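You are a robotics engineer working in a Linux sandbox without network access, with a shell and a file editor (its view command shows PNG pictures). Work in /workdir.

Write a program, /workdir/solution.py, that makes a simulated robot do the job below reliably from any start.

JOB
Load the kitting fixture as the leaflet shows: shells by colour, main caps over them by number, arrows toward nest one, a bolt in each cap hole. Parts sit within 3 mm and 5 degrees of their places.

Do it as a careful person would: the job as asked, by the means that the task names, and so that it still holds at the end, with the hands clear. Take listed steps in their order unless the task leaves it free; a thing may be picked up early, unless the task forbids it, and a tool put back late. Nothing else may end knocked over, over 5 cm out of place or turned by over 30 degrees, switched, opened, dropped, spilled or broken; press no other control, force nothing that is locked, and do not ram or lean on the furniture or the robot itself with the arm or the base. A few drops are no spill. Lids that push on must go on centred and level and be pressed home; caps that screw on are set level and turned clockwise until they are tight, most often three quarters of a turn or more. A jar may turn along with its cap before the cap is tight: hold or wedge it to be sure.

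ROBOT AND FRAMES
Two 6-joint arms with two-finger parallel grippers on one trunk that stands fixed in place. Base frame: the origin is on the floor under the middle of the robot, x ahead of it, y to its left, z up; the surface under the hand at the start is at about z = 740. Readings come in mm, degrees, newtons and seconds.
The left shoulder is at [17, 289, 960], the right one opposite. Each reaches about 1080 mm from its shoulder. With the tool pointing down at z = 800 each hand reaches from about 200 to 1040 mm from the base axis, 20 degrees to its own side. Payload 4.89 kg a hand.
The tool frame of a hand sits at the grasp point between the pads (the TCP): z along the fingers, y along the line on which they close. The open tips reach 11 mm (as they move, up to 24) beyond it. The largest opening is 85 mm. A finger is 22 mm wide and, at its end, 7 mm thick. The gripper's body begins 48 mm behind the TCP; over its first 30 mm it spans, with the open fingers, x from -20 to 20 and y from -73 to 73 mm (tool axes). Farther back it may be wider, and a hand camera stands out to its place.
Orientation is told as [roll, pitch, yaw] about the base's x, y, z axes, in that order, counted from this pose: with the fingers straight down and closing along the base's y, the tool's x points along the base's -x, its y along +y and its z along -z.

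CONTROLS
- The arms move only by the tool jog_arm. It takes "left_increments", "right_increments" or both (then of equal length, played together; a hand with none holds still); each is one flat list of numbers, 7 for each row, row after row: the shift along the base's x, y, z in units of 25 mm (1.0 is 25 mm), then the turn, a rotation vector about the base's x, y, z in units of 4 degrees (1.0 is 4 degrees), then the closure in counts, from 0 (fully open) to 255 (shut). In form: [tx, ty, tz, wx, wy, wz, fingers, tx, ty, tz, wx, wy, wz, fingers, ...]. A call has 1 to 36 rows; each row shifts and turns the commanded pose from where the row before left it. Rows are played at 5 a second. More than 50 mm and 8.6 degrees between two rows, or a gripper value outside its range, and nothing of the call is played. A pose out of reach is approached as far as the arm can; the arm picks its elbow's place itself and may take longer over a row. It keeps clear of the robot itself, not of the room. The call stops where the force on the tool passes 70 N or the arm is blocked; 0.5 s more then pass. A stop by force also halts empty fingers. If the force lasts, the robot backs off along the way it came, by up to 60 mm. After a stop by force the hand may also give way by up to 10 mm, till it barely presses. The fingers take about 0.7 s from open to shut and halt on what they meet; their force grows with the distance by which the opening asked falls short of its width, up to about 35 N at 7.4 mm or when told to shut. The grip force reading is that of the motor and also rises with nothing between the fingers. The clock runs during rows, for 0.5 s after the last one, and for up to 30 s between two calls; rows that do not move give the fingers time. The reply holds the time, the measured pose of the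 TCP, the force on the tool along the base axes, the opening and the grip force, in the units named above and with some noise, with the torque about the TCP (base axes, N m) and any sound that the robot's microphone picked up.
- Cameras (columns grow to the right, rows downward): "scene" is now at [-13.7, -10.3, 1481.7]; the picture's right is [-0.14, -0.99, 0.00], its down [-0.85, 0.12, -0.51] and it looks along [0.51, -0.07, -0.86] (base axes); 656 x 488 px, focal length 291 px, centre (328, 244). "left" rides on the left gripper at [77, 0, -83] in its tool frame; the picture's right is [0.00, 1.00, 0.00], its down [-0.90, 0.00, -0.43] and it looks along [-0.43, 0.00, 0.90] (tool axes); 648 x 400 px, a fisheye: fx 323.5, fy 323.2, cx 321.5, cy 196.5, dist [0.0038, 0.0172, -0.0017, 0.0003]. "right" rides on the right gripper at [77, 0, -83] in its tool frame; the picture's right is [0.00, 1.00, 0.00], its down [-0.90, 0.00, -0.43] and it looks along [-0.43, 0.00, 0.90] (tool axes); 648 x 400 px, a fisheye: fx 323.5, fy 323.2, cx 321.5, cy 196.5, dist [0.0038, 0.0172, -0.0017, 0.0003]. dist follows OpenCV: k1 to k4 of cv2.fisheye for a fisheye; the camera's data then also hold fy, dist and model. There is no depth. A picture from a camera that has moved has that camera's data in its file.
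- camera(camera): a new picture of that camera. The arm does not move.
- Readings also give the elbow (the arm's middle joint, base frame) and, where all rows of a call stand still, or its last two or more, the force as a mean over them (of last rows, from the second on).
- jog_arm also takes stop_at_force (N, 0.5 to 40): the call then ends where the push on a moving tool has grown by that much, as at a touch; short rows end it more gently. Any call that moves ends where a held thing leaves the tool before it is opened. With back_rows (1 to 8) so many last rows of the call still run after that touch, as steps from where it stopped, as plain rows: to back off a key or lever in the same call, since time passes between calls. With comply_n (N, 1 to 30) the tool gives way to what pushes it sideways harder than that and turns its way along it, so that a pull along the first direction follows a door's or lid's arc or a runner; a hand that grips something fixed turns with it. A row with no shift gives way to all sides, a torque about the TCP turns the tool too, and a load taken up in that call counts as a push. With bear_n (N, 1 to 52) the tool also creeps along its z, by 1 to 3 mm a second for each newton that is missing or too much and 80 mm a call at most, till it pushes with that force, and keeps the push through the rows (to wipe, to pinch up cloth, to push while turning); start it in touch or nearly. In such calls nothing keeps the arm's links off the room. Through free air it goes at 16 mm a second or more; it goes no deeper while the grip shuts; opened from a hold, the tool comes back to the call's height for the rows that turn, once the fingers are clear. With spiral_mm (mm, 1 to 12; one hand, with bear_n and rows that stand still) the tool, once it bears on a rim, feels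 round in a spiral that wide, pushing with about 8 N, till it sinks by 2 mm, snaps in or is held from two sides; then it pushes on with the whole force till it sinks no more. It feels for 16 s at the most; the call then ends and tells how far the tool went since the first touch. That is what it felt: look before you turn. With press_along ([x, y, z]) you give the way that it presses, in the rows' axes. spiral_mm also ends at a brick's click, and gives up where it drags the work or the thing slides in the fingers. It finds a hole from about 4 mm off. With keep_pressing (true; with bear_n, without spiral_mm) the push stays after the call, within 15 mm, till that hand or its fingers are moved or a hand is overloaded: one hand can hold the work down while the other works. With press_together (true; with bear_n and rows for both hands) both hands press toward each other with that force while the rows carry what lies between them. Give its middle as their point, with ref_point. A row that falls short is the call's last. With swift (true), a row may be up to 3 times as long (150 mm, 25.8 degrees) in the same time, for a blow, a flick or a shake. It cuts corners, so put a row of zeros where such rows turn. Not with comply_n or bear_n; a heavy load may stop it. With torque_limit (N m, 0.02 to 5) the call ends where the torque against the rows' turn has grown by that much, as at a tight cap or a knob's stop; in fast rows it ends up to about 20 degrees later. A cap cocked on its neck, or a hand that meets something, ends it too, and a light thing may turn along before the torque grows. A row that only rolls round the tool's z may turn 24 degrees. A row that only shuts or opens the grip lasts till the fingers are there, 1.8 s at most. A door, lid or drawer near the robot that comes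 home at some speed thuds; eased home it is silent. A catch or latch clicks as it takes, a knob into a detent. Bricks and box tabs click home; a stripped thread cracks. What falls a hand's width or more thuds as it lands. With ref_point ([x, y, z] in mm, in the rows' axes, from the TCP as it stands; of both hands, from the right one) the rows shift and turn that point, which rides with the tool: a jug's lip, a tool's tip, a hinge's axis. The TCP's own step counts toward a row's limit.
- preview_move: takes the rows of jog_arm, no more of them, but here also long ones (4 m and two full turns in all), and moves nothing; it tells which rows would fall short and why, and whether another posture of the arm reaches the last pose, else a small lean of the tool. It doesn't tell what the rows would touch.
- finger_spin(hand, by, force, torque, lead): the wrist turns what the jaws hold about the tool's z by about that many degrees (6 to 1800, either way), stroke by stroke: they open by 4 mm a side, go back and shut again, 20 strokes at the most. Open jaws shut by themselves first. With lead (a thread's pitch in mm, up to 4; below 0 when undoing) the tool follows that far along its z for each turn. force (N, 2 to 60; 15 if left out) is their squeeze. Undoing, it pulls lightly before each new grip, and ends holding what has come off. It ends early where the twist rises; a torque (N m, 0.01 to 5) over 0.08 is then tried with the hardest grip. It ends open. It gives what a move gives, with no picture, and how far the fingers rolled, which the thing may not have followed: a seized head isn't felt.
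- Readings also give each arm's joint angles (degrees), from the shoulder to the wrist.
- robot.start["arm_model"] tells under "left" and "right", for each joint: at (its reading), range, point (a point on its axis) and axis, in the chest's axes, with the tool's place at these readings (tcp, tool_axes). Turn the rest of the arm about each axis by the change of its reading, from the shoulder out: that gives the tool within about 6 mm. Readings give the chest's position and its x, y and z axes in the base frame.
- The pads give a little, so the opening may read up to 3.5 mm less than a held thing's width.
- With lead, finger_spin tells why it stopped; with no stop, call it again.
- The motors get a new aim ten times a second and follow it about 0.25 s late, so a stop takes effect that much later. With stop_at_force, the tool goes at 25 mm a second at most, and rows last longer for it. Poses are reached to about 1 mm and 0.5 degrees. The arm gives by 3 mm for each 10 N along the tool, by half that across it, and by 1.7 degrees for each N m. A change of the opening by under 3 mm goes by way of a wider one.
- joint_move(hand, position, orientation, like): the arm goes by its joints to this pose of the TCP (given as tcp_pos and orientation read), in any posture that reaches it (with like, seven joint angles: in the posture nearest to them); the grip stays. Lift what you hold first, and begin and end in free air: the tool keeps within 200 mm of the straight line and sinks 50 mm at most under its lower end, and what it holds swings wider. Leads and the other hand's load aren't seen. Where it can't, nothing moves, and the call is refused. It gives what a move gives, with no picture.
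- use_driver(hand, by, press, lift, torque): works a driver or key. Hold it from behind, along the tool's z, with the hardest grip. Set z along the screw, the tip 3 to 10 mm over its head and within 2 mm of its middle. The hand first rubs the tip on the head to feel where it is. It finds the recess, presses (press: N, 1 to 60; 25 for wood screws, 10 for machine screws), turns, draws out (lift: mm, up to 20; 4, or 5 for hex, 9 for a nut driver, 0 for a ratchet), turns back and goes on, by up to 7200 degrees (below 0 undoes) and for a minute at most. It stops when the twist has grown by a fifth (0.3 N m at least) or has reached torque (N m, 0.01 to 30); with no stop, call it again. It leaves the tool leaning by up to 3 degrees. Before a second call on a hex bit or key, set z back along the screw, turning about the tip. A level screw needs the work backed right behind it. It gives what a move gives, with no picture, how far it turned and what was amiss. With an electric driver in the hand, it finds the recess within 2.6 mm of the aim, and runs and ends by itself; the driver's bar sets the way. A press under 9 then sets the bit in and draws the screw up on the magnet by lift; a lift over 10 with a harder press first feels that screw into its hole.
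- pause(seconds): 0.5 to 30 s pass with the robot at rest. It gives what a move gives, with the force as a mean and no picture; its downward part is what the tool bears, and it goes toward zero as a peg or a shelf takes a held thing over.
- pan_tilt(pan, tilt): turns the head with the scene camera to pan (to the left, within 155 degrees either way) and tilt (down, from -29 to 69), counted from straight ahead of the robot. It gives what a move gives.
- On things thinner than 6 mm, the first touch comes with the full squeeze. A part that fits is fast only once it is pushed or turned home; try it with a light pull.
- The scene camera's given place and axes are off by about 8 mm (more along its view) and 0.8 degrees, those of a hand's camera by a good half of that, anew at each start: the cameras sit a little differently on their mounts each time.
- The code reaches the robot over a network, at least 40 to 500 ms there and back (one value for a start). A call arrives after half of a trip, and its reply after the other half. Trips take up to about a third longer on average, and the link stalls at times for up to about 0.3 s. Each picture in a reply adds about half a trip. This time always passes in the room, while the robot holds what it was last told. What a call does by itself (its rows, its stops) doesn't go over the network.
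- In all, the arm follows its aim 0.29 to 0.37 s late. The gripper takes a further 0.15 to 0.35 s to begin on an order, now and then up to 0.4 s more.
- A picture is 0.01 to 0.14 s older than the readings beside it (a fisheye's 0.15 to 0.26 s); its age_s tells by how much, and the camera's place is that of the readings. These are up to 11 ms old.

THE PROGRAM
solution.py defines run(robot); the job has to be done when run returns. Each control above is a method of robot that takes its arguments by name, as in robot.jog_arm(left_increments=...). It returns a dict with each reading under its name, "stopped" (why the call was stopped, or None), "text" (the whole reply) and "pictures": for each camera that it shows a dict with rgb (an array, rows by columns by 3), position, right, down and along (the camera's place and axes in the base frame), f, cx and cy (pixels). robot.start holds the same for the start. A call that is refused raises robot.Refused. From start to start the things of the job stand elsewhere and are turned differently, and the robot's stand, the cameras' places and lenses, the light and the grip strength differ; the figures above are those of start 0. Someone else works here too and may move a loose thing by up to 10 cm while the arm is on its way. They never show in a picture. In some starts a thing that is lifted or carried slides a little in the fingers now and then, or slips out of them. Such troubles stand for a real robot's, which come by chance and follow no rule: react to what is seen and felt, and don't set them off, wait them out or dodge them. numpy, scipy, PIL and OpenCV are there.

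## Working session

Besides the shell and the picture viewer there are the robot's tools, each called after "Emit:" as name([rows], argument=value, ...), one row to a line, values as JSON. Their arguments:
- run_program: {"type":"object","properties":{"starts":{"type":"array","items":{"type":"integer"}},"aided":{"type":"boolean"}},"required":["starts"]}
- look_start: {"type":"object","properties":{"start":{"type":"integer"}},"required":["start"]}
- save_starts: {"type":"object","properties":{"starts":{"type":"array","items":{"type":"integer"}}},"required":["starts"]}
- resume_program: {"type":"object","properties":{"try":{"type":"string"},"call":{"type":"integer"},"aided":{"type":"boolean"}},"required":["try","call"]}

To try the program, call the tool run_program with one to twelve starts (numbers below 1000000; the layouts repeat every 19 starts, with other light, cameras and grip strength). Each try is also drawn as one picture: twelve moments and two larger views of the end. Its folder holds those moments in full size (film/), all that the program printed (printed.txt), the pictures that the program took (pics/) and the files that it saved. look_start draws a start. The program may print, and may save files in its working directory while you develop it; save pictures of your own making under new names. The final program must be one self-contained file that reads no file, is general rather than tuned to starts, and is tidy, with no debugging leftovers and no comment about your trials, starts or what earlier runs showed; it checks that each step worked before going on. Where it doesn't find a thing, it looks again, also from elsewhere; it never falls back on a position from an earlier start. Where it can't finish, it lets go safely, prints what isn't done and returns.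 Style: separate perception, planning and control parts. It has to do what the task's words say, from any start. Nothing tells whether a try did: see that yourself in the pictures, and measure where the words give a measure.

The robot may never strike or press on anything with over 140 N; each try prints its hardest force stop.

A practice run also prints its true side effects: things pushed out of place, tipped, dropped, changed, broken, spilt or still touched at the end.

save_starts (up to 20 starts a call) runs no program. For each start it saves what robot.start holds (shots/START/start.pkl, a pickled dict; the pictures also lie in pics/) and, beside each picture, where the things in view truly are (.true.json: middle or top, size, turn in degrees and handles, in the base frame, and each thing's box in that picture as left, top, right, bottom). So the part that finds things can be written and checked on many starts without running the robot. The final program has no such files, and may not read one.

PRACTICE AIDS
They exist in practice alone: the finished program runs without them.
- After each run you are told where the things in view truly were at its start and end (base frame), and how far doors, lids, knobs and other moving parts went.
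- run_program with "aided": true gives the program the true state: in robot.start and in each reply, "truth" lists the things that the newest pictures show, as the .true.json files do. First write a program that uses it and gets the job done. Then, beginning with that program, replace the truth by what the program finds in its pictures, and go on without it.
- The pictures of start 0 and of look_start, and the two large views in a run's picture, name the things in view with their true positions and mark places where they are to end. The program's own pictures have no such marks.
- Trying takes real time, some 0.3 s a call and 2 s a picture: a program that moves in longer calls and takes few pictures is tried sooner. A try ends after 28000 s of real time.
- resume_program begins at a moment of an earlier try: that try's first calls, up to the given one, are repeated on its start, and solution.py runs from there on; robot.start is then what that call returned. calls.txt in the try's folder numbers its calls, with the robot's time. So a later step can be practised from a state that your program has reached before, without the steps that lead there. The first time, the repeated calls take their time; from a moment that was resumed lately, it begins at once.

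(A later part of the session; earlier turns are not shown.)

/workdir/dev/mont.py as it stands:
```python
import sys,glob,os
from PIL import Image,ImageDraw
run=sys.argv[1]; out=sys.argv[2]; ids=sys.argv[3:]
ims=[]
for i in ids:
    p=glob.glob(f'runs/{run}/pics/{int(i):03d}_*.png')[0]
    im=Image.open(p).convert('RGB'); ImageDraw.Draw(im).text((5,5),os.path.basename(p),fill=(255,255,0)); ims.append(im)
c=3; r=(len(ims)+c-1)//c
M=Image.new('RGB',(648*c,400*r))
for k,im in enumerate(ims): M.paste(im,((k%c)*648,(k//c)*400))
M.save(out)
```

View /workdir/dev/m1.png

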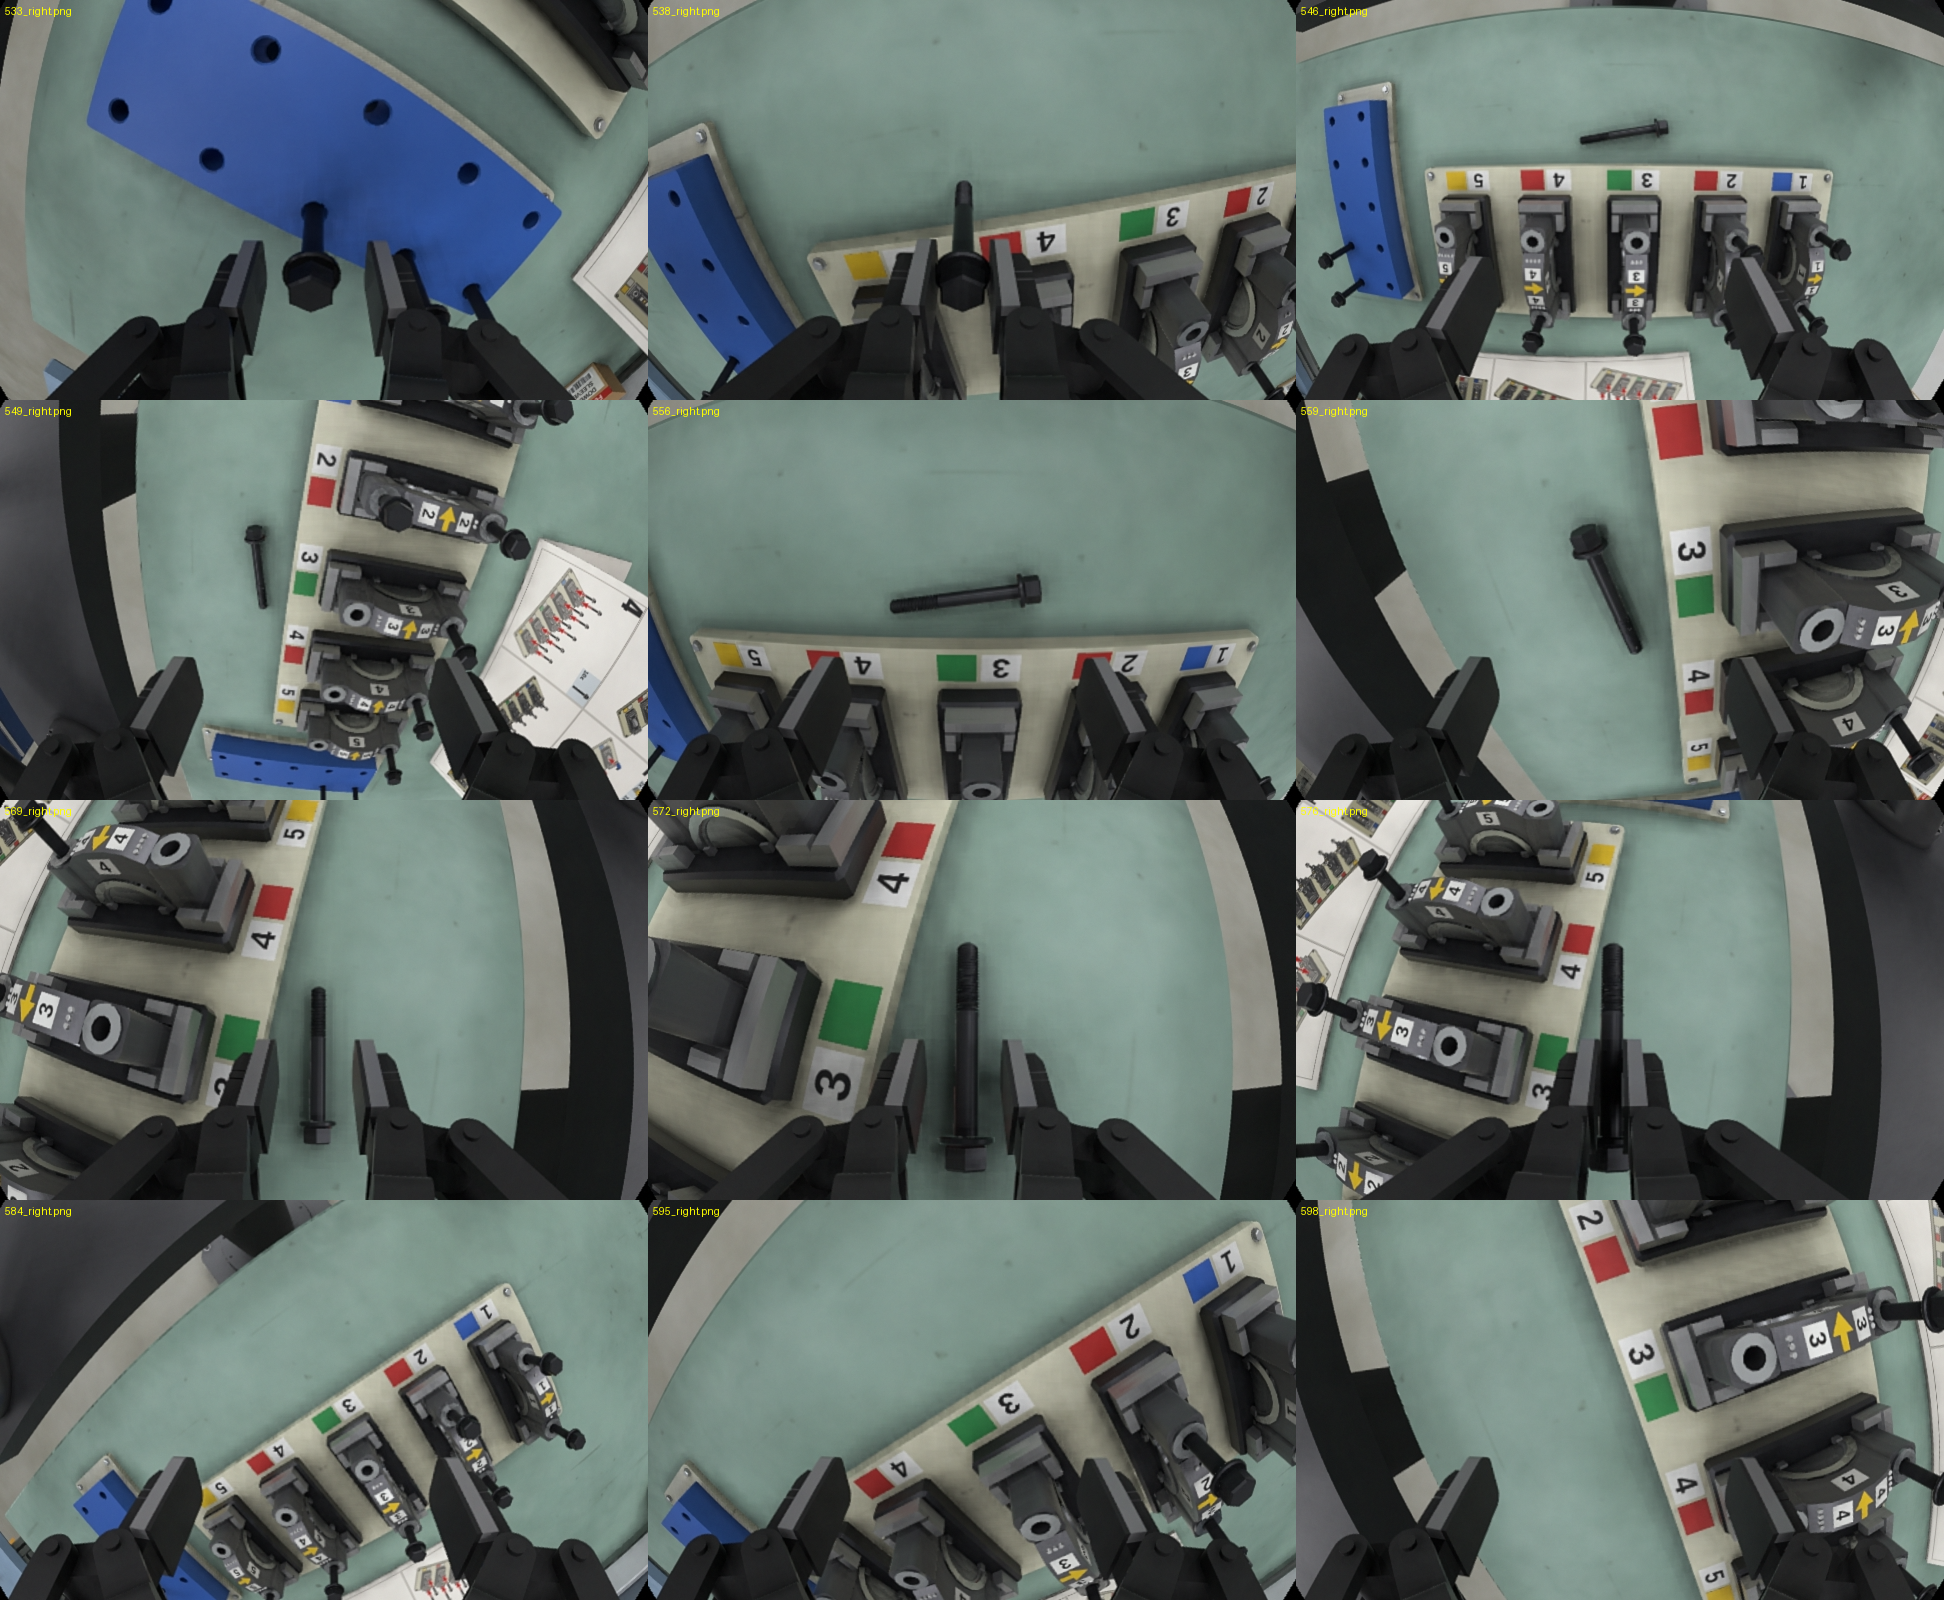

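```bash
cd /workdir; cat src/p4_planning.py
```

```text
# ======================================================================================
# Planning: reach, grasps, places and paths
# ======================================================================================

FULLY_OPEN = 85
GREATEST_LEAN = 52
CAMERA_IN_TOOL = np.array([77.0, 0.0, -83.0])
CAMERA_SLANT = 25.5


def lean_of(tools):
    return angle_to(tools[..., :3, 2], -Z)


def askew_of(tools):
    """How far from level the fingers close."""
    return np.abs(90 - angle_to(tools[..., :3, 1], Z))


class Arm:
    """Where an arm can go, from the lengths of its links."""

    TOOL, WRIST, SIDEWAYS, SHORTEST, LONGEST, GREATEST_SPIN = 242.0, 100.0, 133.3, 163.0, 808.0, 170.0

    def __init__(self, side, start):
        self.side, self.sign = side, 1 if side == "left" else -1
        self.shoulder = np.add(start["chest position"], start["arm_model"][side]["point"][0])
        self.parked = frame((450, 650 * self.sign, 1010), FINGERS_DOWN)

    def wrist(self, tools):
        """The middle of the wrist, the way along its middle link, and the way from there to the forearm."""
        middle = tools[..., :3, 3] - self.TOOL * tools[..., :3, 2]
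        out = np.maximum(np.linalg.norm((middle - self.shoulder)[..., :2], axis=-1), self.SIDEWAYS)
        bearing = np.radians(heading(middle - self.shoulder)) + self.sign * np.arcsin(self.SIDEWAYS / out)
        sideways = np.stack([-np.sin(bearing), np.cos(bearing), 0 * bearing], -1)
        return middle, unit(np.cross(sideways, tools[..., :3, 2])), self.sign * sideways

    def posture(self, tools):
        """How far the arm is stretched, and the angle of its last joint."""
        middle, link, sideways = self.wrist(tools)
        along, across = tools[..., :3, 2], tools[..., :3, 0]
        stretch = np.linalg.norm(middle + self.WRIST * link + self.SIDEWAYS * sideways - self.shoulder, axis=-1)
        spin = np.arctan2((np.cross(across, link) * along).sum(-1), (link * across).sum(-1))
        outside = np.linalg.norm((middle - self.shoulder)[..., :2], axis=-1) > self.SIDEWAYS + 10
        return stretch * outside, np.degrees(spin)

    def wrist_room(self, tools, terrain):
        """How far the wrist's housings could sink before they touch."""
        middle, link, sideways = self.wrist(tools)
        balls = np.array([middle + back * link + aside * sideways
                          for back, aside in ((60, 0), (125, 0), (self.WRIST, 70), (self.WRIST, 140))])
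        return (balls[..., 2] - terrain.at(balls, 44)).min(0) - 58

    def spans(self, tools):
        """Whether poses are neither too near, nor too far, nor up against the trunk or the other arm's shoulder."""
        stretch, middle = self.posture(tools)[0], self.wrist(tools)[0]
        other = self.shoulder[:2] * (1, -1) + (113, -56 * self.sign)
        clear = (np.linalg.norm(np.array([tools[..., :2, 3], middle[..., :2]]) - other, axis=-1) > 220).all(0)
        clear &= (middle[..., 0] > 185) | (np.abs(middle[..., 1]) > 260)
        return (stretch > self.SHORTEST) & (stretch < self.LONGEST) & clear

    def strain(self, tools, terrain):
        """A cost for poses near the limits of the arm; endless for those beyond."""
        stretch, spin = self.posture(tools)
        cost = np.maximum(stretch - 740, 0) / 30 + np.maximum(190 - stretch, 0) / 15
        cost += np.maximum(np.abs(spin) - 140, 0) / 30
        usable = self.spans(tools) & (np.abs(spin) < self.GREATEST_SPIN - 6) & (lean_of(tools) < GREATEST_LEAN)
        return np.where(usable & (self.wrist_room(tools, terrain) > 8), cost, np.inf)

    def strain_with_lift(self, tools, terrain):
        return self.strain(tools, terrain) + self.strain(shifted(tools, 70 * Z), terrain)


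class Grasps:
    """Ways to hold a shape: the tool's pose in the shape's frame, the width held, and a cost.

    A family of grasps closes along one direction on some points, from all round. Its spots say
    where on the pads a point may lie: how far off their middle and how far from their tips.
    """

    def __init__(self, shape, families):
        rows, body = [], shape.points[shape.probes(400)[0]]
        for closing, width, points, spots in families:
            reach, start = finger_reach(width), Z if closing[1] else Y
            for (point, point_cost), (across, depth, spot_cost), angle, sign in product(
                    points, spots, range(0, 360, 15), (1, -1)):
                along = turn(angle * closing) @ start
                axes = np.array([np.cross(sign * closing, along), sign * closing, along]).T
                tool = frame(point + axes @ (-across, 0, depth - reach), axes)
                x, y, z = apply(inverse(tool), body).T
                in_the_way = (np.abs(x) < 12.5) & (np.abs(np.abs(y) - width / 2 - 19) < 17.5) & (z < reach + 1)
                if z.min() > -44 and not in_the_way.any():
                    rows.append((tool, width, point_cost + spot_cost))
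        self.tools, self.widths, self.costs = (np.array(column) for column in zip(*rows))

    def spun(self, spins):
        """Add the same grasps turned about the shape's z."""
        self.tools = (frame(axes=turn(np.outer(spins, Z)))[:, None] @ self.tools).reshape(-1, 4, 4)
        self.widths, self.costs = np.tile(self.widths, len(spins)), np.tile(self.costs, len(spins))
        return self


@cache
def grasps_of(kind):
    corners = [(7, 4, 3), (-7, 4, 3)]
    if kind is SHELL:
        on_arch = [(25.2 * turn(angle * Y) @ Z, abs(angle) / 15) for angle in (0, 35, -35, 65, -65)]
        sides = (Y, 19, on_arch, [(0, 13, 0), (0, 7, 1.5), *corners])
        feet = (X, 52, [(4 * Z, 6)], [(0, 8, 0), (0, 4, 1), *corners, (0, -4.5, 8)])
        radials = turn(np.outer((-55, 0, 55), Y)) @ Z
        walls = [(radial, 5, [(23.9 * radial, 14)], [(0, 4, 0), (0, -4.5, 4)]) for radial in radials]
        return Grasps(shell_shape(RED), [sides, feet, *walls])
    if kind is CAP:
        spots = [(0, 16, 0), (0, 9, 1.5), (5, 6, 4), (-5, 6, 4), (0, -3.5, 8)]
        flanks = (Y, 24, [(40 * Z, 0), *(((x, 0, z), 5) for x, z in ((-42, 26), (-22, 40), (22, 40), (42, 26)))], spots)
        bosses = (Z, 49, [((x, 0, HOLE_TOP / 2), 6) for x in (-42, 42)], spots)
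        return Grasps(cap_shape(), [flanks, bosses, (Z, 35, [(41.5 * Z, 4)], spots)])
    flange = (Y, 18, [(82 * Z, 0)], [(0, 11.5, 0), (0, 5, 6), (4.5, 6.5, 9), (-4.5, 6.5, 9)])
    shank = (Y, 9, [(57 * Z, 3), (44 * Z, 7), (25 * Z, 12)], [(0, 10, 0), (0, 4, 1), (6, 5, 2), (-6, 5, 2)])
    grasps = Grasps(bolt_shape(), [flange, shank]).spun((0, 12, 30, 60, 90, 120, 150, 168))
    seen_end_on = angle_to(pads_of(grasps.tools)[:, :3, 2], -Z) < 30
    grasps.costs += 30 * seen_end_on
    return grasps


class Transfer:
    """A plan to take a part with an arm and to put it down at a pose."""

    def __init__(self, arm, pick, grasp, width, opening):
        self.arm, self.pick, self.grasp, self.width, self.opening = arm, pick, grasp, width, opening

    def aim_at(self, part):
        """Follow the part to where it is now. On a bolt, which is round, the hand keeps its side."""
        if part.kind is BOLT:
            was = self.pick @ inverse(self.grasp)
            aligned = swing(was[:3, 2], part.pose[:3, 2]) @ was[:3, :3]
            self.grasp = frame(axes=part.pose[:3, :3].T @ aligned) @ self.grasp
        self.pick = part.pose @ self.grasp


class Release:
    """Where a held part is to end, how far over that it is let go, and how wide the fingers open.

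    The hand feels its way down from `entry` over that; in a seat or a hole it may stop short by `slack`.
    """

    def __init__(self, kind, seat, on_bench, fall, opening):
        self.seat, self.on_bench, self.fall, self.opening = seat, on_bench, fall, opening
        self.entry = max((24 if on_bench else kind.entry) - fall, 0)
        self.slack = kind.may_fall[on_bench] - fall + 3.5

    def tool(self, held, rise=0):
        return shifted(self.seat @ inverse(held), (self.fall + rise) * Z)


class Planner:
    """Chooses views, grasps, places and paths from what is known of the world; it moves nothing."""

    def __init__(self, world, arms):
        self.world, self.arms = world, arms

    # ---- where to look from

    def viewpoint(self, arm, target, wish, marks=None):
        """A free tool pose whose camera looks at a target, as near to the wished view as can be; or None.

        If marks are given, most of them have to be in sight from there.
        """
        terrain, (azimuth, slant, distance) = self.world.terrain(), wish
        for farther, aside, steeper in product((0, 40, 90), (0, 25, -25), (0, 20, -20)):
            axes = turn((azimuth + aside) * Z) @ turn((CAMERA_SLANT - slant + steeper) * Y) @ FINGERS_DOWN
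            eye = target - (distance + farther) * axes @ turn(-CAMERA_SLANT * Y) @ Z
            tool = frame(eye - axes @ CAMERA_IN_TOOL, axes)
            if (arm.strain(tool, terrain) < 2 and terrain.clearance(tool, hand_points(FULLY_OPEN), 10) > 30
                    and (marks is None or terrain.share_in_sight(eye, marks) > 0.6)):
                return tool
        return None

    # ---- how to hold a part and where to put it

    @staticmethod
    def finger_room(tools, widths, terrain, allowed):
        """For each tool pose, the widest useful opening at which the hand is free once it is raised
        by no more than is allowed (0 if there is none), and that rise."""
        openings, rises = np.zeros(len(tools), int), np.zeros(len(tools))
        for width, play in product(np.unique(widths), (20, 10)):
            open_to = int(min(width + play, FULLY_OPEN))
            chosen = np.flatnonzero((widths == width) & (openings == 0))
            room = np.minimum(terrain.clearance(tools[chosen], hand_points(open_to), 2 + play // 10),
                              terrain.clearance(tools[chosen], hand_points(int(width)), -2))
            free = room + allowed >= 1
            openings[chosen[free]], rises[chosen[free]] = open_to, np.maximum(1 - room[free], 0)
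        return openings, rises

    def free_spots(self, part, near):
        """A few places on the bench with room all round, within the reach of both arms."""
        taken = (self.world.terrain(part).heights > BENCH_Z + 1) | (self.world.inland < 20)
        room = np.minimum(cv2.distanceTransform(np.uint8(~taken), cv2.DIST_L2, 3) * Terrain.CELL, 85)[::5, ::5]
        places = Terrain.places()[::5, ::5]
        tools = frame(np.dstack([places, 0 * room + BENCH_Z + 60]), FINGERS_DOWN)
        merit = room - np.linalg.norm(places - near[:2], axis=-1) / 30
        merit -= sum(20 * ~arm.spans(tools) for arm in self.arms)
        if part.kind is BOLT:
            merit += np.minimum(self.world.from_edge(places), 220) / 8 - 15
        for used in part.laid_at:
            merit -= 12 * (np.linalg.norm(places - used[:2], axis=-1) < 90)
        spots = []
        while len(spots) < 5 and merit.max() > 0:
            best = np.unravel_index(merit.argmax(), merit.shape)
            if room[best] > part.shape.radius + 5:
                spots.append((*places[best], 0))
            merit[np.linalg.norm(places - places[best], axis=-1) < 110] = -1
        return np.reshape(spots, (-1, 3))

    def can_be_turned(self, part, poses, rests, terrain):
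        """For each pose of a part, whether an arm has room for a firm grasp that turns it to one of the rests."""
        grasps = grasps_of(part.kind)
        useful = (lean_of(frame(axes=rests)[:, None] @ grasps.tools) < GREATEST_LEAN).any(0) & (grasps.costs < 11)
        picks = poses[:, None] @ grasps.tools[useful]
        rows, columns = np.nonzero((lean_of(picks) < GREATEST_LEAN) & (askew_of(picks) < 8))
        picks, widths = picks[rows, columns], grasps.widths[useful][columns]
        easy = np.min([arm.strain_with_lift(picks, terrain) for arm in self.arms], axis=0) < 3
        roomy = self.finger_room(picks[easy], widths[easy], terrain, 0)[0] >= widths[easy] + 20
        return np.isin(np.arange(len(poses)), rows[easy][roomy])

    def destinations(self, part, near, terrain):
        """Sets of poses to bring a part to, the most useful first: its seats, then places from which
        it is easier to seat. Each comes with costs, and tells whether it is on the bare bench."""
        kind, world = part.kind, self.world

        def with_spins(poses, costs):
            return (np.array(poses)[:, None] @ kind.spins).reshape(-1, 4, 4), np.repeat(costs, len(kind.spins))

        for seats in [world.ready_seats(part)] + ([world.rack_holes()] if kind is BOLT else []):
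            seats = world.vacant(seats, part)
            if seats:
                yield *with_spins(seats, range(len(seats))), False
        spots, yaws = self.free_spots(part, near), turn(np.outer(range(0, 360, 30), Z))
        for better, rests in zip([np.eye(3)[None], *kind.stages], kind.stages):
            poses = resting(part.shape, (yaws[:, None] @ rests).reshape(-1, 3, 3))
            poses = shifted(poses, -apply(poses, part.shape.middle[None])[:, 0] * (1, 1, 0))
            poses = (frame(spots)[:, None] @ poses).reshape(-1, 4, 4)
            handy = np.flatnonzero(self.can_be_turned(part, poses, better, terrain))
            if len(handy):
                yield *with_spins(poses[handy], handy * len(spots) // len(poses)), True

    def releases(self, part, destination, holds, terrain, leeway=0):
        """Pairs of a hold and a release at a destination, cheapest first.

        A hold is an arm, the tool's pose now or at the pick, the grasp, its width and a cost.
        On the bare bench the part may be let go higher by the leeway.
        """
        seats, seat_costs, on_bench = destination
        may_fall = part.kind.may_fall[on_bench] + leeway * on_bench
        costs = np.zeros((len(holds), len(seats)))
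        for row, (arm, pick, grasp, _, cost) in zip(costs, holds):
            tools = seats @ grasp
            turned = np.abs(arm.posture(tools)[1] - arm.posture(pick)[1])
            row[:] = (cost + seat_costs + arm.strain_with_lift(tools, terrain) + turned / 200
                      + (lean_of(tools) / 13) ** 2 + np.abs(heading(-tools[:, :3, 0])) / 100)
        order = np.argsort(costs, axis=None, kind="stable")[:min(np.isfinite(costs).sum(), 4000)]
        for at in range(0, len(order), 50):
            rows, columns = np.unravel_index(order[at:at + 50], costs.shape)
            tools = seats[columns] @ np.array([holds[row][2] for row in rows])
            widths = np.array([holds[row][3] for row in rows])
            openings, falls = self.finger_room(tools, widths, terrain, may_fall)
            for i in np.flatnonzero(openings):
                yield rows[i], Release(part.kind, seats[columns[i]], on_bench, falls[i], openings[i])

    def transfers(self, part, tools_now, busy_arm):
        """For each kind of destination, the ways to get a part there: pairs of a transfer and a release."""
        terrain, grasps = self.world.terrain(part), grasps_of(part.kind)
        picks = part.pose @ grasps.tools
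        askew = askew_of(picks)
        chosen = np.flatnonzero((lean_of(picks) < GREATEST_LEAN) & (askew < 50))
        openings = self.finger_room(picks[chosen], grasps.widths[chosen], terrain, 0)[0]
        holds, plans = [], []
        for arm, (i, opening) in product(self.arms, zip(chosen, openings)):
            pick, width = picks[i], grasps.widths[i]
            cost = grasps.costs[i] + (lean_of(pick) / 16) ** 2 + (askew[i] / 20) ** 2 + 3 * (opening < width + 20)
            cost += arm.strain_with_lift(pick, terrain) + 1.5 * (arm is not busy_arm)
            if opening and np.isfinite(cost):
                cost += abs(arm.posture(pick)[1] - arm.posture(tools_now[arm.side])[1]) / 300
                holds.append((arm, pick, grasps.tools[i], width, cost))
                plans.append(Transfer(arm, pick, grasps.tools[i], width, opening))
        for destination in self.destinations(part, part.pose[:3, 3], terrain):
            yield ((plans[row], release) for row, release in self.releases(part, destination, holds, terrain))

    def releases_of_held(self, part, arm, tool, held, width):
        """For each kind of destination, the ways to put down a part as it is held."""
        terrain, hold = self.world.terrain(part), (arm, tool, inverse(held), width, 0)
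        for destination in self.destinations(part, tool[:3, 3], terrain):
            yield (release for _, release in self.releases(part, destination, [hold], terrain, 4))

    def has_room(self, tool, width):
        """Whether the hand can be at a pose and open there, give or take a little."""
        return self.finger_room(tool[None], np.array([width]), self.world.terrain(), 2)[0][0] > 0

    # ---- how to free a part that cannot be gripped where it lies

    def slides(self, part, terrain, anyhow):
        """Ways in which a part is free to slide, each with the length that gives it the most room, and a
        cost. With `anyhow`, ways that seem blocked count too."""
        lengths, points = np.arange(0, 161, 8), part.shape.solid[::7]
        for way in turn(np.outer(np.arange(0, 360, 22.5), Z)) @ self.world.fixture[:3, 0]:
            poses = shifted(part.pose, np.outer(lengths, way))
            placed, sunk = apply(poses, points), -terrain.clearance(poses, points, -2)
            inland = self.world.from_edge(placed).min(1)
            free = (sunk < np.clip(sunk[0], 0, 12) + 2.5) | (anyhow & (lengths < 40))
            free = np.logical_and.accumulate(free & (inland >= min(inland[0], 40)))
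            level = np.minimum(terrain.at(placed).max(1), placed[0, :, 2].min())
            crowded = np.mean([terrain.at(placed, margin) > level[:, None] + 3 for margin in (10, 24)], axis=(0, 2))
            costs = np.where(free & (lengths >= 24), 16 * crowded + lengths / 50 + np.maximum(sunk, 0) / 4, np.inf)
            if np.isfinite(costs.min()):
                yield way, lengths[costs.argmin()], costs.min()

    def pushes(self, part, anyhow):
        """Ways to push a part with shut fingers, cheapest first: an arm, and the tool's poses at both ends."""
        others, whole, found = self.world.terrain(part), self.world.terrain(), []
        points, middle = apply(part.pose, part.shape.points), apply(part.pose, part.shape.middle)
        aims = [(middle, 0), (points[points[:, 2] > points[:, 2].max() - 3].mean(0), 1)]
        if anyhow:
            longest = part.pose[:3, np.ptp(part.shape.corners, axis=0).argmax()]
            aims += [(middle + side * 0.6 * part.shape.radius * longest, 2) for side in (-1, 1)]
        for (way, length, cost), (aim, aim_cost), aside, yaw, lean in product(
                self.slides(part, others, anyhow), aims, (0, 6, -6), range(0, 360, 90), (0, 5, 12, 24)):
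            axes = turn((heading(way) + yaw) * Z) @ turn(-lean * Y) @ FINGERS_DOWN
            tips = np.outer(np.arange(-part.shape.radius - 30, length + 20, 4), way) + aside * np.cross(Z, way)
            line = frame(tips + aim * (1, 1, 0), axes) @ frame(-finger_reach(0) * Z)
            over_others, over_all = (-terrain.clearance(line, hand_points(0), 2) for terrain in (others, whole))
            count = length // 4 + 3
            starts = np.arange(len(line) - count)
            heights = np.maximum(sliding_window_view(over_others, count + 1).max(1), over_all[starts]) + 1.5
            bites = over_all[starts + 3] - heights
            best = bites.argmax()
            ends = shifted(line[[best, best + count]], heights[best] * Z)
            for arm in self.arms if bites[best] > 3 else []:
                found.append((cost + aim_cost + abs(aside) / 3 + lean / 12 + max(9 - bites[best], 0)
                              + arm.strain_with_lift(ends, others).sum(), arm, *ends))
        return [push[1:] for push in sorted(found, key=lambda push: push[0]) if np.isfinite(push[0])]

    # ---- how to get there

    def corners(self, arm, start, end, terrain, load_radius):
        """The corners of the cheapest way over the bench. It keeps off tall things, and a load stays
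        over the bare bench as long as it can, where a fall would do least harm."""
        places = Terrain.places()[2::5, 2::5]
        heights = terrain.heights.reshape(len(places), 5, -1, 5).max((1, 3)) - BENCH_Z

        def within(radius):
            return cv2.dilate(heights, cv2.getStructuringElement(cv2.MORPH_ELLIPSE, (2 * int(radius / 10) + 1,) * 2))

        def spanned(height):
            return arm.spans(frame(np.dstack([places, 0 * heights + BENCH_Z + height]), FINGERS_DOWN))

        tolls = 1 + 20.0 * (within(100) > 145) + 30.0 * ~spanned(170)
        if load_radius:
            tolls += within(load_radius + 12) / 12 + 3 * (within(170) > 200) + 3 * ~spanned(60)
            tolls += 5 * ramp(self.world.from_edge(places), 110, 30)
        passable = spanned(170) & (self.world.from_edge(places) > 0)
        nodes = np.vstack([start[:2], end[:2], places[::5, ::5][passable[::5, ::5]]])
        nodes = nodes[np.linalg.norm(nodes - start[:2], axis=1) + np.linalg.norm(nodes - end[:2], axis=1)
                      < np.linalg.norm(start[:2] - end[:2]) + 450].astype(np.float32)
        shares = np.linspace(0.01, 0.99, 40, dtype=np.float32)[:, None]
        rows, columns = Terrain.cells(nodes[:, None, None] * (1 - shares) + nodes[None, :, None] * shares)
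        costs = tolls[rows // 5, columns // 5].mean(-1) * np.linalg.norm(nodes[:, None] - nodes, axis=-1) + 40
        following, way = dijkstra(costs, indices=1, return_predecessors=True)[1], [0]
        while way[-1] != 1:
            way.append(following[way[-1]])
        return np.vstack([start[:2], nodes[way[1:-1]], end[:2]])

    def path(self, arm, start, end, gap, load=None, room=30):
        """Tool poses from one pose to another with `room` under the hand and its load; None if the arm
        cannot follow. The load is given as points in the tool frame."""
        terrain, body = self.world.terrain(), hand_points(*gap)
        lowest = BENCH_Z + 150 if load is None else 0
        radius = 0 if load is None else np.ptp(load @ end[:2, :3].T, axis=0).max() / 2
        body = body if load is None else np.vstack([body, load])
        corners = self.corners(arm, start[:3, 3], end[:3, 3], terrain, radius)
        marks = np.r_[0, np.cumsum(np.linalg.norm(np.diff(corners, axis=0), axis=1) + 1e-3)]
        leans = [turn_of(swing(-Z, pose[:3, 2])) for pose in (start, end)]
        yaws = [heading(-(turn(-lean) @ pose[:3, 0])) for lean, pose in zip(leans, (start, end))]
        short = wrapped(yaws[1] - yaws[0])
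        for yaw in (short, short - 360 * np.sign(short)):
            count = int(max(marks[-1] / 8, (abs(yaw) + np.linalg.norm(leans[1] - leans[0])) / 3)) + 2
            along = np.linspace(0, marks[-1], count)
            share = ramp(along, 0, max(marks[-1] - 120, 0.6 * marks[-1]))[:, None]
            axes = turn(leans[0] + share * (leans[1] - leans[0])) @ turn((yaws[0] + share * yaw) * Z) @ FINGERS_DOWN
            xs, ys = (np.interp(along, marks, values) for values in corners.T)
            poses = frame(np.c_[xs, ys, 0 * along], axes)
            heights = room - np.minimum(terrain.clearance(poses, body, 8), arm.wrist_room(poses, terrain))
            heights = np.maximum(heights, min(lowest, max(start[2, 3], end[2, 3])))
            heights[[0, -1]] = np.maximum(heights[[0, -1]], (start[2, 3], end[2, 3]))
            for _ in range(12):
                heights += 15 * (arm.posture(shifted(poses, np.outer(heights, Z)))[0] < arm.SHORTEST)
            slack = np.maximum(np.abs(along[:, None] - along) - 20, 0)
            poses = shifted(poses, np.outer((heights - 0.8 * slack).max(1), Z))
            stretch, spin = arm.posture(poses)
            within_reach = stretch.min() > arm.SHORTEST - 5 and stretch.max() < arm.LONGEST + 5
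            if within_reach and np.abs(spin).max() < arm.GREATEST_SPIN + 3:
                return [*poses, end]
        return None
```

```bash
cd /workdir; cat src/p5_control.py; sed -n 250,471p src/p1_models.py
```

```text
# ======================================================================================
# Control: moving the arms and taking pictures
# ======================================================================================


class Setback(Exception):
    """A step did not work; it can be tried again."""


class Blocked(Setback):
    """A part does not go into its place."""


class GiveUp(Exception):
    """The job cannot be finished."""


def in_steps(start, poses, step, degrees=8.0):
    """The fewest poses that follow a path closely and lie no farther apart than one row may."""
    dense = [start]
    for pose in poses:
        first = dense[-1]
        change = np.r_[pose[:3, 3] - first[:3, 3], turn_of(pose[:3, :3] @ first[:3, :3].T)]
        count = int(max(np.linalg.norm(change[:3]) / step, np.linalg.norm(change[3:]) / degrees)) + 1
        dense += [frame(first[:3, 3] + change[:3] * k / count, turn(change[3:] * k / count) @ first[:3, :3])
                  for k in range(1, count + 1)]
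    kept = [0]
    for i in range(2, len(dense)):
        distance, angle = apart(dense[kept[-1]], dense[i])
        passed = np.array([pose[:3, 3] for pose in dense[kept[-1]:i + 1]]) - dense[kept[-1]][:3, 3]
        if distance > step or angle > degrees or np.linalg.norm(np.cross(passed, unit(passed[-1])), axis=1).max() > 2:
            kept.append(i - 1)
    return [dense[i] for i in kept[1:]] + [dense[-1]]


def rows_for(start, poses, closure):
    rows = []
    for before, pose in zip([start, *poses], poses):
        rows.append([*(pose[:3, 3] - before[:3, 3]) / 25, *turn_of(pose[:3, :3] @ before[:3, :3].T) / 4, closure])
    return rows


class Rig:
    """The robot, with its latest readings."""

    def __init__(self, robot):
        self.robot, self.readings = robot, robot.start
        self.cameras = {name: Camera() for name in ("left", "right", "scene")}
        self.hands = {side: Hand(self, Arm(side, robot.start)) for side in ("left", "right")}

    def call(self, control, **arguments):
        try:
            return getattr(self.robot, control)(**arguments)
        except self.robot.Refused as refusal:
            raise Setback(f"{control} was refused: {refusal}") from None

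    def picture(self, name):
        picture = self.call("camera", camera=name)["pictures"][name]
        grippers = [(gripper_shape(3 * round(hand.gap / 3)), hand.tool, None) for hand in self.hands.values()]
        return View(picture, self.cameras[name], grippers)

    def turn_head(self, pan, tilt):
        self.readings = self.call("pan_tilt", pan=float(pan), tilt=float(tilt))


class Hand:
    """One arm with its gripper. Every move is counted from the measured pose, so errors do not add up."""

    def __init__(self, rig, arm):
        self.rig, self.arm, self.side = rig, arm, arm.side
        self.opening, self.held_width = FULLY_OPEN, None

    @property
    def tool(self):
        angles = self.rig.readings[f"{self.side}_orientation"]
        axes = Rotation.from_euler("xyz", angles, degrees=True).as_matrix() @ FINGERS_DOWN
        return frame(self.rig.readings[f"{self.side}_tcp_pos"] + self.rig.cameras[self.side].shift, axes)

    @property
    def gap(self):
        return self.rig.readings[f"{self.side}_finger_gap"]

    @property
    def is_pinching(self):
        return self.opening == 0 and self.gap > 1.2

    @property
    def closure(self):
        return (FULLY_OPEN - self.opening) * 3

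    def increments(self, rows):
        return {f"{self.side}_increments": [float(value) for row in rows for value in row]}

    def play(self, rows, **options):
        """Play rows; True if they were to end at a touch and did end early."""
        for at in range(0, len(rows), 36):
            reply = self.rig.readings = self.rig.call("jog_arm", **self.increments(rows[at:at + 36]), **options)
            stopped = reply["stopped"] or next((key for key in reply if "out of reach" in key), "")
            if self.held_width and ("left the tool" in stopped or self.gap < max(self.held_width - 7, 1.2)):
                self.held_width = None
                raise Setback("it slipped out of the fingers")
            if stopped and options:
                return True
            if stopped:
                raise Setback(f"the {self.side} arm stopped: {stopped}")
        return False

    def rest(self, count):
        return [[0] * 6 + [self.closure]] * count

    def follow(self, poses, step=45, **options):
        """Move along poses, waiting at sharp corners so that they are not cut."""
        rows = []
        for row in rows_for(self.tool, in_steps(self.tool, poses, step), self.closure):
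            last, this = np.array((rows or [row])[-1][:3]), np.array(row[:3])
            if min(np.linalg.norm(last), np.linalg.norm(this)) > 0.1 and angle_to(unit(last), unit(this)) > 65:
                rows += self.rest(1)
            rows.append(row)
        return self.play(rows + self.rest(2), **options)

    def can_follow(self, poses):
        """Ask the robot whether it could go along poses."""
        for step in (60, 100, 160, 400):
            chosen = np.flatnonzero(np.diff(np.cumsum([max(distance, 2.5 * angle) for distance, angle in map(
                apart, [self.tool, *poses], poses)]) // step, append=np.inf))
            if len(chosen) <= 36:
                break
        rows = rows_for(self.tool, [poses[i] for i in chosen], self.closure)
        with suppress(Setback):
            return "fall short" not in self.rig.call("preview_move", **self.increments(rows))["text"]
        return False

    def settle_at(self, pose, tolerance=0.5):
        """Go to a pose nearby and correct until the hand is there; False if something is in the way."""
        for _ in range(4):
            error = self.tool[:3, 3] - pose[:3, 3]
            if np.linalg.norm(error * (1, 1, 0.3)) < tolerance and apart(self.tool, pose)[1] < tolerance:
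                break
            if self.follow([pose], 5, stop_at_force=15):
                return False
        return True

    def feel_to(self, pose, force):
        """Go slowly to a pose, or until something is touched; how far short the hand ends."""
        self.follow([pose], 5, stop_at_force=force)
        return np.linalg.norm(self.tool[:3, 3] - pose[:3, 3])

    def feel_for_hole(self, direction):
        self.play(self.rest(2), bear_n=6, spiral_mm=4, press_along=[float(value) for value in direction])

    def set_fingers(self, opening):
        self.opening, self.held_width = opening, None
        self.play(self.rest(5))

    def close_on(self, width):
        """Shut the fingers; True if they hold something of about this width."""
        self.set_fingers(0)
        self.held_width = width if max(width - 6, 1.2) < self.gap < width + 6 else None
        return self.held_width is not None


        link = [(12, -72), (inner + 16, tip - 52), (inner + 1, tip - 42), (6, -60)]
        body += prism(rectangle(inner, inner + 7, tip - 37.5, tip), -11, 11, ANY, side)
        body += prism(np.array(backing), -8, 8, ANY, side) + prism(np.array(knuckle), -11, 11, ANY, side)
        body += prism(np.array(link), -19, 19, ANY, side)
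    return Shape(body, step=20)


def box_points(left, right, near, far, low, high, step):
    """Points on the surface of a box."""
    sides = [np.linspace(a, b, int(np.ceil((b - a) / step)) + 1) for a, b in ((left, right), (near, far), (low, high))]
    points = np.stack(np.meshgrid(*sides), -1).reshape(-1, 3)
    return points[np.isclose(points, (left, near, low)).any(1) | np.isclose(points, (right, far, high)).any(1)]


HAND_BOXES = [(-42, 42, -42, 42, -190, -78), (42, 94, -28, 28, -130, -72), (-54, -42, -20, 20, -150, -76),
              (-60, 60, -60, 60, -300, -190)]
HAND_POINTS = np.vstack([box_points(*box, 16) for box in HAND_BOXES])


@cache
def hand_points(*gaps):
    """Points on the whole hand, with its fingers at each of the openings; in the tool frame."""
    points = [HAND_POINTS]
    for gap in gaps:
        tip, inner = finger_reach(gap), gap / 2
        finger = np.vstack([box_points(-11, 11, inner, inner + 7, tip - 36, tip, 6),
                            box_points(-8, 8, inner + 7, inner + 14, tip - 40, tip - 7, 8),
                            box_points(-18, 18, inner + 2, inner + 33, -60, tip - 41, 12),
                            box_points(-20, 20, 0, min(inner + 56, 75), -100, -58, 16)])
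        points += [finger, finger * (1, -1, 1)]
    return np.vstack(points)


class Kind:
    """What all parts of one kind share.

    stages: the ways to lie on the bench, each one turn of the hand farther from upright than the
    one before; spins: turns about z that change nothing; entry: how far over its seat it is still
    free; may_fall: how far over its seat, and over the bench, it may be let go; push: the force
    that is enough to bring it home; play: how far it is apt to shift and turn between the pads,
    along and about the tool's axes.
    """

    def __init__(self, stages, spins, entry, may_fall, push, play):
        self.stages = [turn(np.array(stage)) for stage in stages]
        self.rests, self.spins = np.concatenate(self.stages), frame(axes=turn(np.outer(spins, Z)))
        self.entry, self.may_fall, self.push, self.play = entry, may_fall, push, np.array(play)


SHELL = Kind([[0 * X], [90 * X, -90 * X], [180 * X]], (0, 180), 14, (0, 14), 6, (3, 0.4, 3, 0.7, 8, 0.7))
CAP = Kind([[0 * X], [90 * Y, -90 * Y], [90 * X, -90 * X, 168 * Y, -168 * Y]], (0,), 19, (0, 3), 12,
           (3, 0.4, 3, 0.7, 8, 0.7))
BOLT = Kind([[86.3 * Y]], range(0, 360, 30), HOLE_TOP + 5, (22, 4), 6, (3, 0.4, 3, 5, 12, 5))


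class Part:
    """A loose thing. Its label is a shell's colour or a cap's number; its pose is None while it is
    lost or in a hand, and `last_seen` is where it was. `laid_at` lists where it has been put down,
    `misses` the poses from which the hand has worked on it in vain since it was last held."""

    def __init__(self, kind, shape, label=None):
        self.kind, self.shape, self.label = kind, shape, label
        self.pose = self.last_seen = None
        self.attempts, self.laid_at, self.misses = 0, [], []
        self.in_the_way = False

    def __str__(self):
        if self.kind is SHELL:
            return f"{COLOUR_NAMES[self.label]} shell"
        return f"cap {self.label}" if self.kind is CAP else "bolt"

    @property
    def lies_flat(self):
        return abs(apply(self.pose, self.shape.corners)[:, 2].min() - BENCH_Z) < 0.001

    def was_missed_from(self, tool):
        return any(distance < 12 and angle < 20 for distance, angle in (apart(tool, old) for old in self.misses))

    def lose(self, near=None):
        self.last_seen, self.pose = apply(self.pose, self.shape.middle) if near is None else near, None


class Terrain:
    """The height of whatever stands on the bench, on a grid."""

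    CELL, CORNER, SIZE = 2.0, (0.0, -960.0), (600, 960)

    def __init__(self, heights):
        self.heights, self.grown = heights, {0: heights}

    @classmethod
    def cells(cls, points):
        return tuple(np.clip((points[..., i] - cls.CORNER[i]) / cls.CELL, 0, cls.SIZE[i] - 1).astype(np.int16)
                     for i in (0, 1))

    @classmethod
    def places(cls):
        return (np.moveaxis(np.indices(cls.SIZE), 0, -1) + 0.5) * cls.CELL + cls.CORNER

    def with_things(self, things):
        heights = self.heights.copy()
        for shape, pose, _ in things:
            points = apply(pose, shape.solid)
            np.maximum.at(heights, self.cells(points), points[:, 2].astype(np.float32))
        return Terrain(cv2.morphologyEx(heights, cv2.MORPH_CLOSE, np.ones((3, 3), np.uint8)))

    def at(self, points, margin=0):
        """The greatest height within a margin of each point, or the least for a margin below zero."""
        if margin not in self.grown:
            disc = cv2.getStructuringElement(cv2.MORPH_ELLIPSE, (2 * round(abs(margin) / self.CELL) + 1,) * 2)
            self.grown[margin] = (cv2.dilate if margin > 0 else cv2.erode)(self.heights, disc)
        return self.grown[margin][self.cells(points)]

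    def clearance(self, poses, points, margin):
        """How far a body could sink at each pose before it touches."""
        if poses.ndim == 3 and len(poses) > 200:
            return np.concatenate([self.clearance(some, points, margin) for some in np.array_split(poses, 2)])
        placed = apply(poses.astype(np.float32), points.astype(np.float32))
        return (placed[..., 2] - self.at(placed, margin)).min(-1)

    def share_in_sight(self, eye, points):
        """The share of some points that can be seen from a place."""
        rays = points + np.arange(8, 130, 3)[:, None, None] * unit(eye - points)
        return np.mean((rays[..., 2] > self.at(rays) - 2).all(0))


class World:
    """What is known of the bench: the fixed things, the parts, and where the parts belong."""

    WORK_DEPTH = 380

    def __init__(self):
        self.fixed = {}
        self.parts, self.colours, self.digits = [], [], []
        self.inland = np.full(Terrain.SIZE, np.inf, np.float32)
        self.ground = Terrain(np.full(Terrain.SIZE, BENCH_Z, np.float32))

    @property
    def fixture(self):
        return self.fixed["fixture"][1]

    def set_bench(self, corners):
        """Keep the bench's outline; behind the work area stand stock and the back wall."""
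        mask = np.zeros(Terrain.SIZE, np.uint8)
        cv2.fillConvexPoly(mask, np.int32(Terrain.cells(corners)).T[:, ::-1].copy(), 1)
        behind = (Terrain.places() - self.fixture[:2, 3]) @ self.fixture[:2, 0] - self.WORK_DEPTH
        mask[behind > 0] = 0
        self.inland = cv2.distanceTransform(mask, cv2.DIST_L2, 3) * Terrain.CELL
        heights = BENCH_Z + 140 * (behind > 0) + 900 * (behind > 110)
        self.ground = Terrain(heights.astype(np.float32)).with_things(self.fixed.values())

    def from_edge(self, points):
        """How far points lie inside the bench's outline."""
        return self.inland[Terrain.cells(points)]

    def loose(self, without=None):
        return [(p.shape, p.pose, None) for p in self.parts if p is not without and p.pose is not None]

    def things(self, without=None):
        return [*self.fixed.values(), *self.loose(without)]

    def terrain(self, without=None):
        return self.ground.with_things(self.loose(without))

    def of_kind(self, kind):
        return [part for part in self.parts if part.kind is kind]

    def nest(self, index):
        return self.fixture @ frame((0, NEST_Y[index], NEST_FLOOR))

    def holes(self):
        """The seats of the bolts in the caps that are in place, the far row first."""
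        caps = sorted((cap for cap in self.of_kind(CAP) if self.is_seated(cap)), key=lambda cap: cap.label)
        mouths = [apply(cap.pose, (x, 0, HOLE_TOP)) for x in (HOLE_X, -HOLE_X) for cap in caps]
        return [frame((x, y, BENCH_Z + NEST_FLOOR), self.fixture[:3, :3]) for x, y, _ in mouths]

    def in_nest(self, index):
        parts = [part for part in self.parts if part.pose is not None]
        return [part for part in parts if np.all(np.abs((inverse(self.nest(index)) @ part.pose)[:2, 3]) < (60, 30))]

    def is_over_fixture(self, point):
        return np.all(np.abs(apply(inverse(self.fixture), point)[:2]) < (100, 250))

    def rack_holes(self):
        return [self.fixed["rack"][1] @ frame((x, y, RACK_FLOOR)) for x, y in RACK_HOLES]

    def seats(self, part):
        """All places where a part would be right."""
        if part.kind is SHELL:
            return [self.nest(i) for i, colour in enumerate(self.colours) if colour == part.label]
        if part.kind is CAP:
            return [self.nest(part.label - 1)] if part.label else []
        return self.holes()

    def ready_seats(self, part):
        """The seats that a part may go to now; a cap has to wait for the shell under it."""
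        if part.kind is CAP and not any(p.kind is SHELL and self.is_seated(p) for p in self.in_nest(part.label - 1)):
            return []
        return [] if part.in_the_way else self.seats(part)

    def vacant(self, seats, part):
        others = [p.pose[:3, 3] for p in self.of_kind(part.kind) if p is not part and p.pose is not None]
        return [seat for seat in seats if all(np.linalg.norm(seat[:3, 3] - other) > 12 for other in others)]

    def seat_taken_by(self, part):
        seats = [] if part.pose is None else self.seats(part)
        return next((seat for seat in seats if sits_at(part, part.pose, seat)), None)

    def is_seated(self, part):
        return self.seat_taken_by(part) is not None


def sits_at(part, pose, seat):
    """Whether a pose has a part in a seat, with room to spare on the 3 mm and 5 degrees that are allowed."""
    offset = inverse(seat) @ pose
    if part.kind is BOLT:
        entry = apply(offset, HOLE_TOP * Z) - HOLE_TOP * Z
        return np.linalg.norm(entry) < 3.5 and angle_to(offset[:3, 2], Z) < 6
    turned = min(apart(spin, offset)[1] for spin in part.kind.spins)
    return np.linalg.norm(apply(offset, part.shape.middle) - part.shape.middle) < 2.4 and turned < 4
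```

```bash
cd /workdir; python dev/mont.py 020_start116 dev/m2.png 609 612 635 640 685 689 694 700 703 708 718 722
```

```text
(no output)
```

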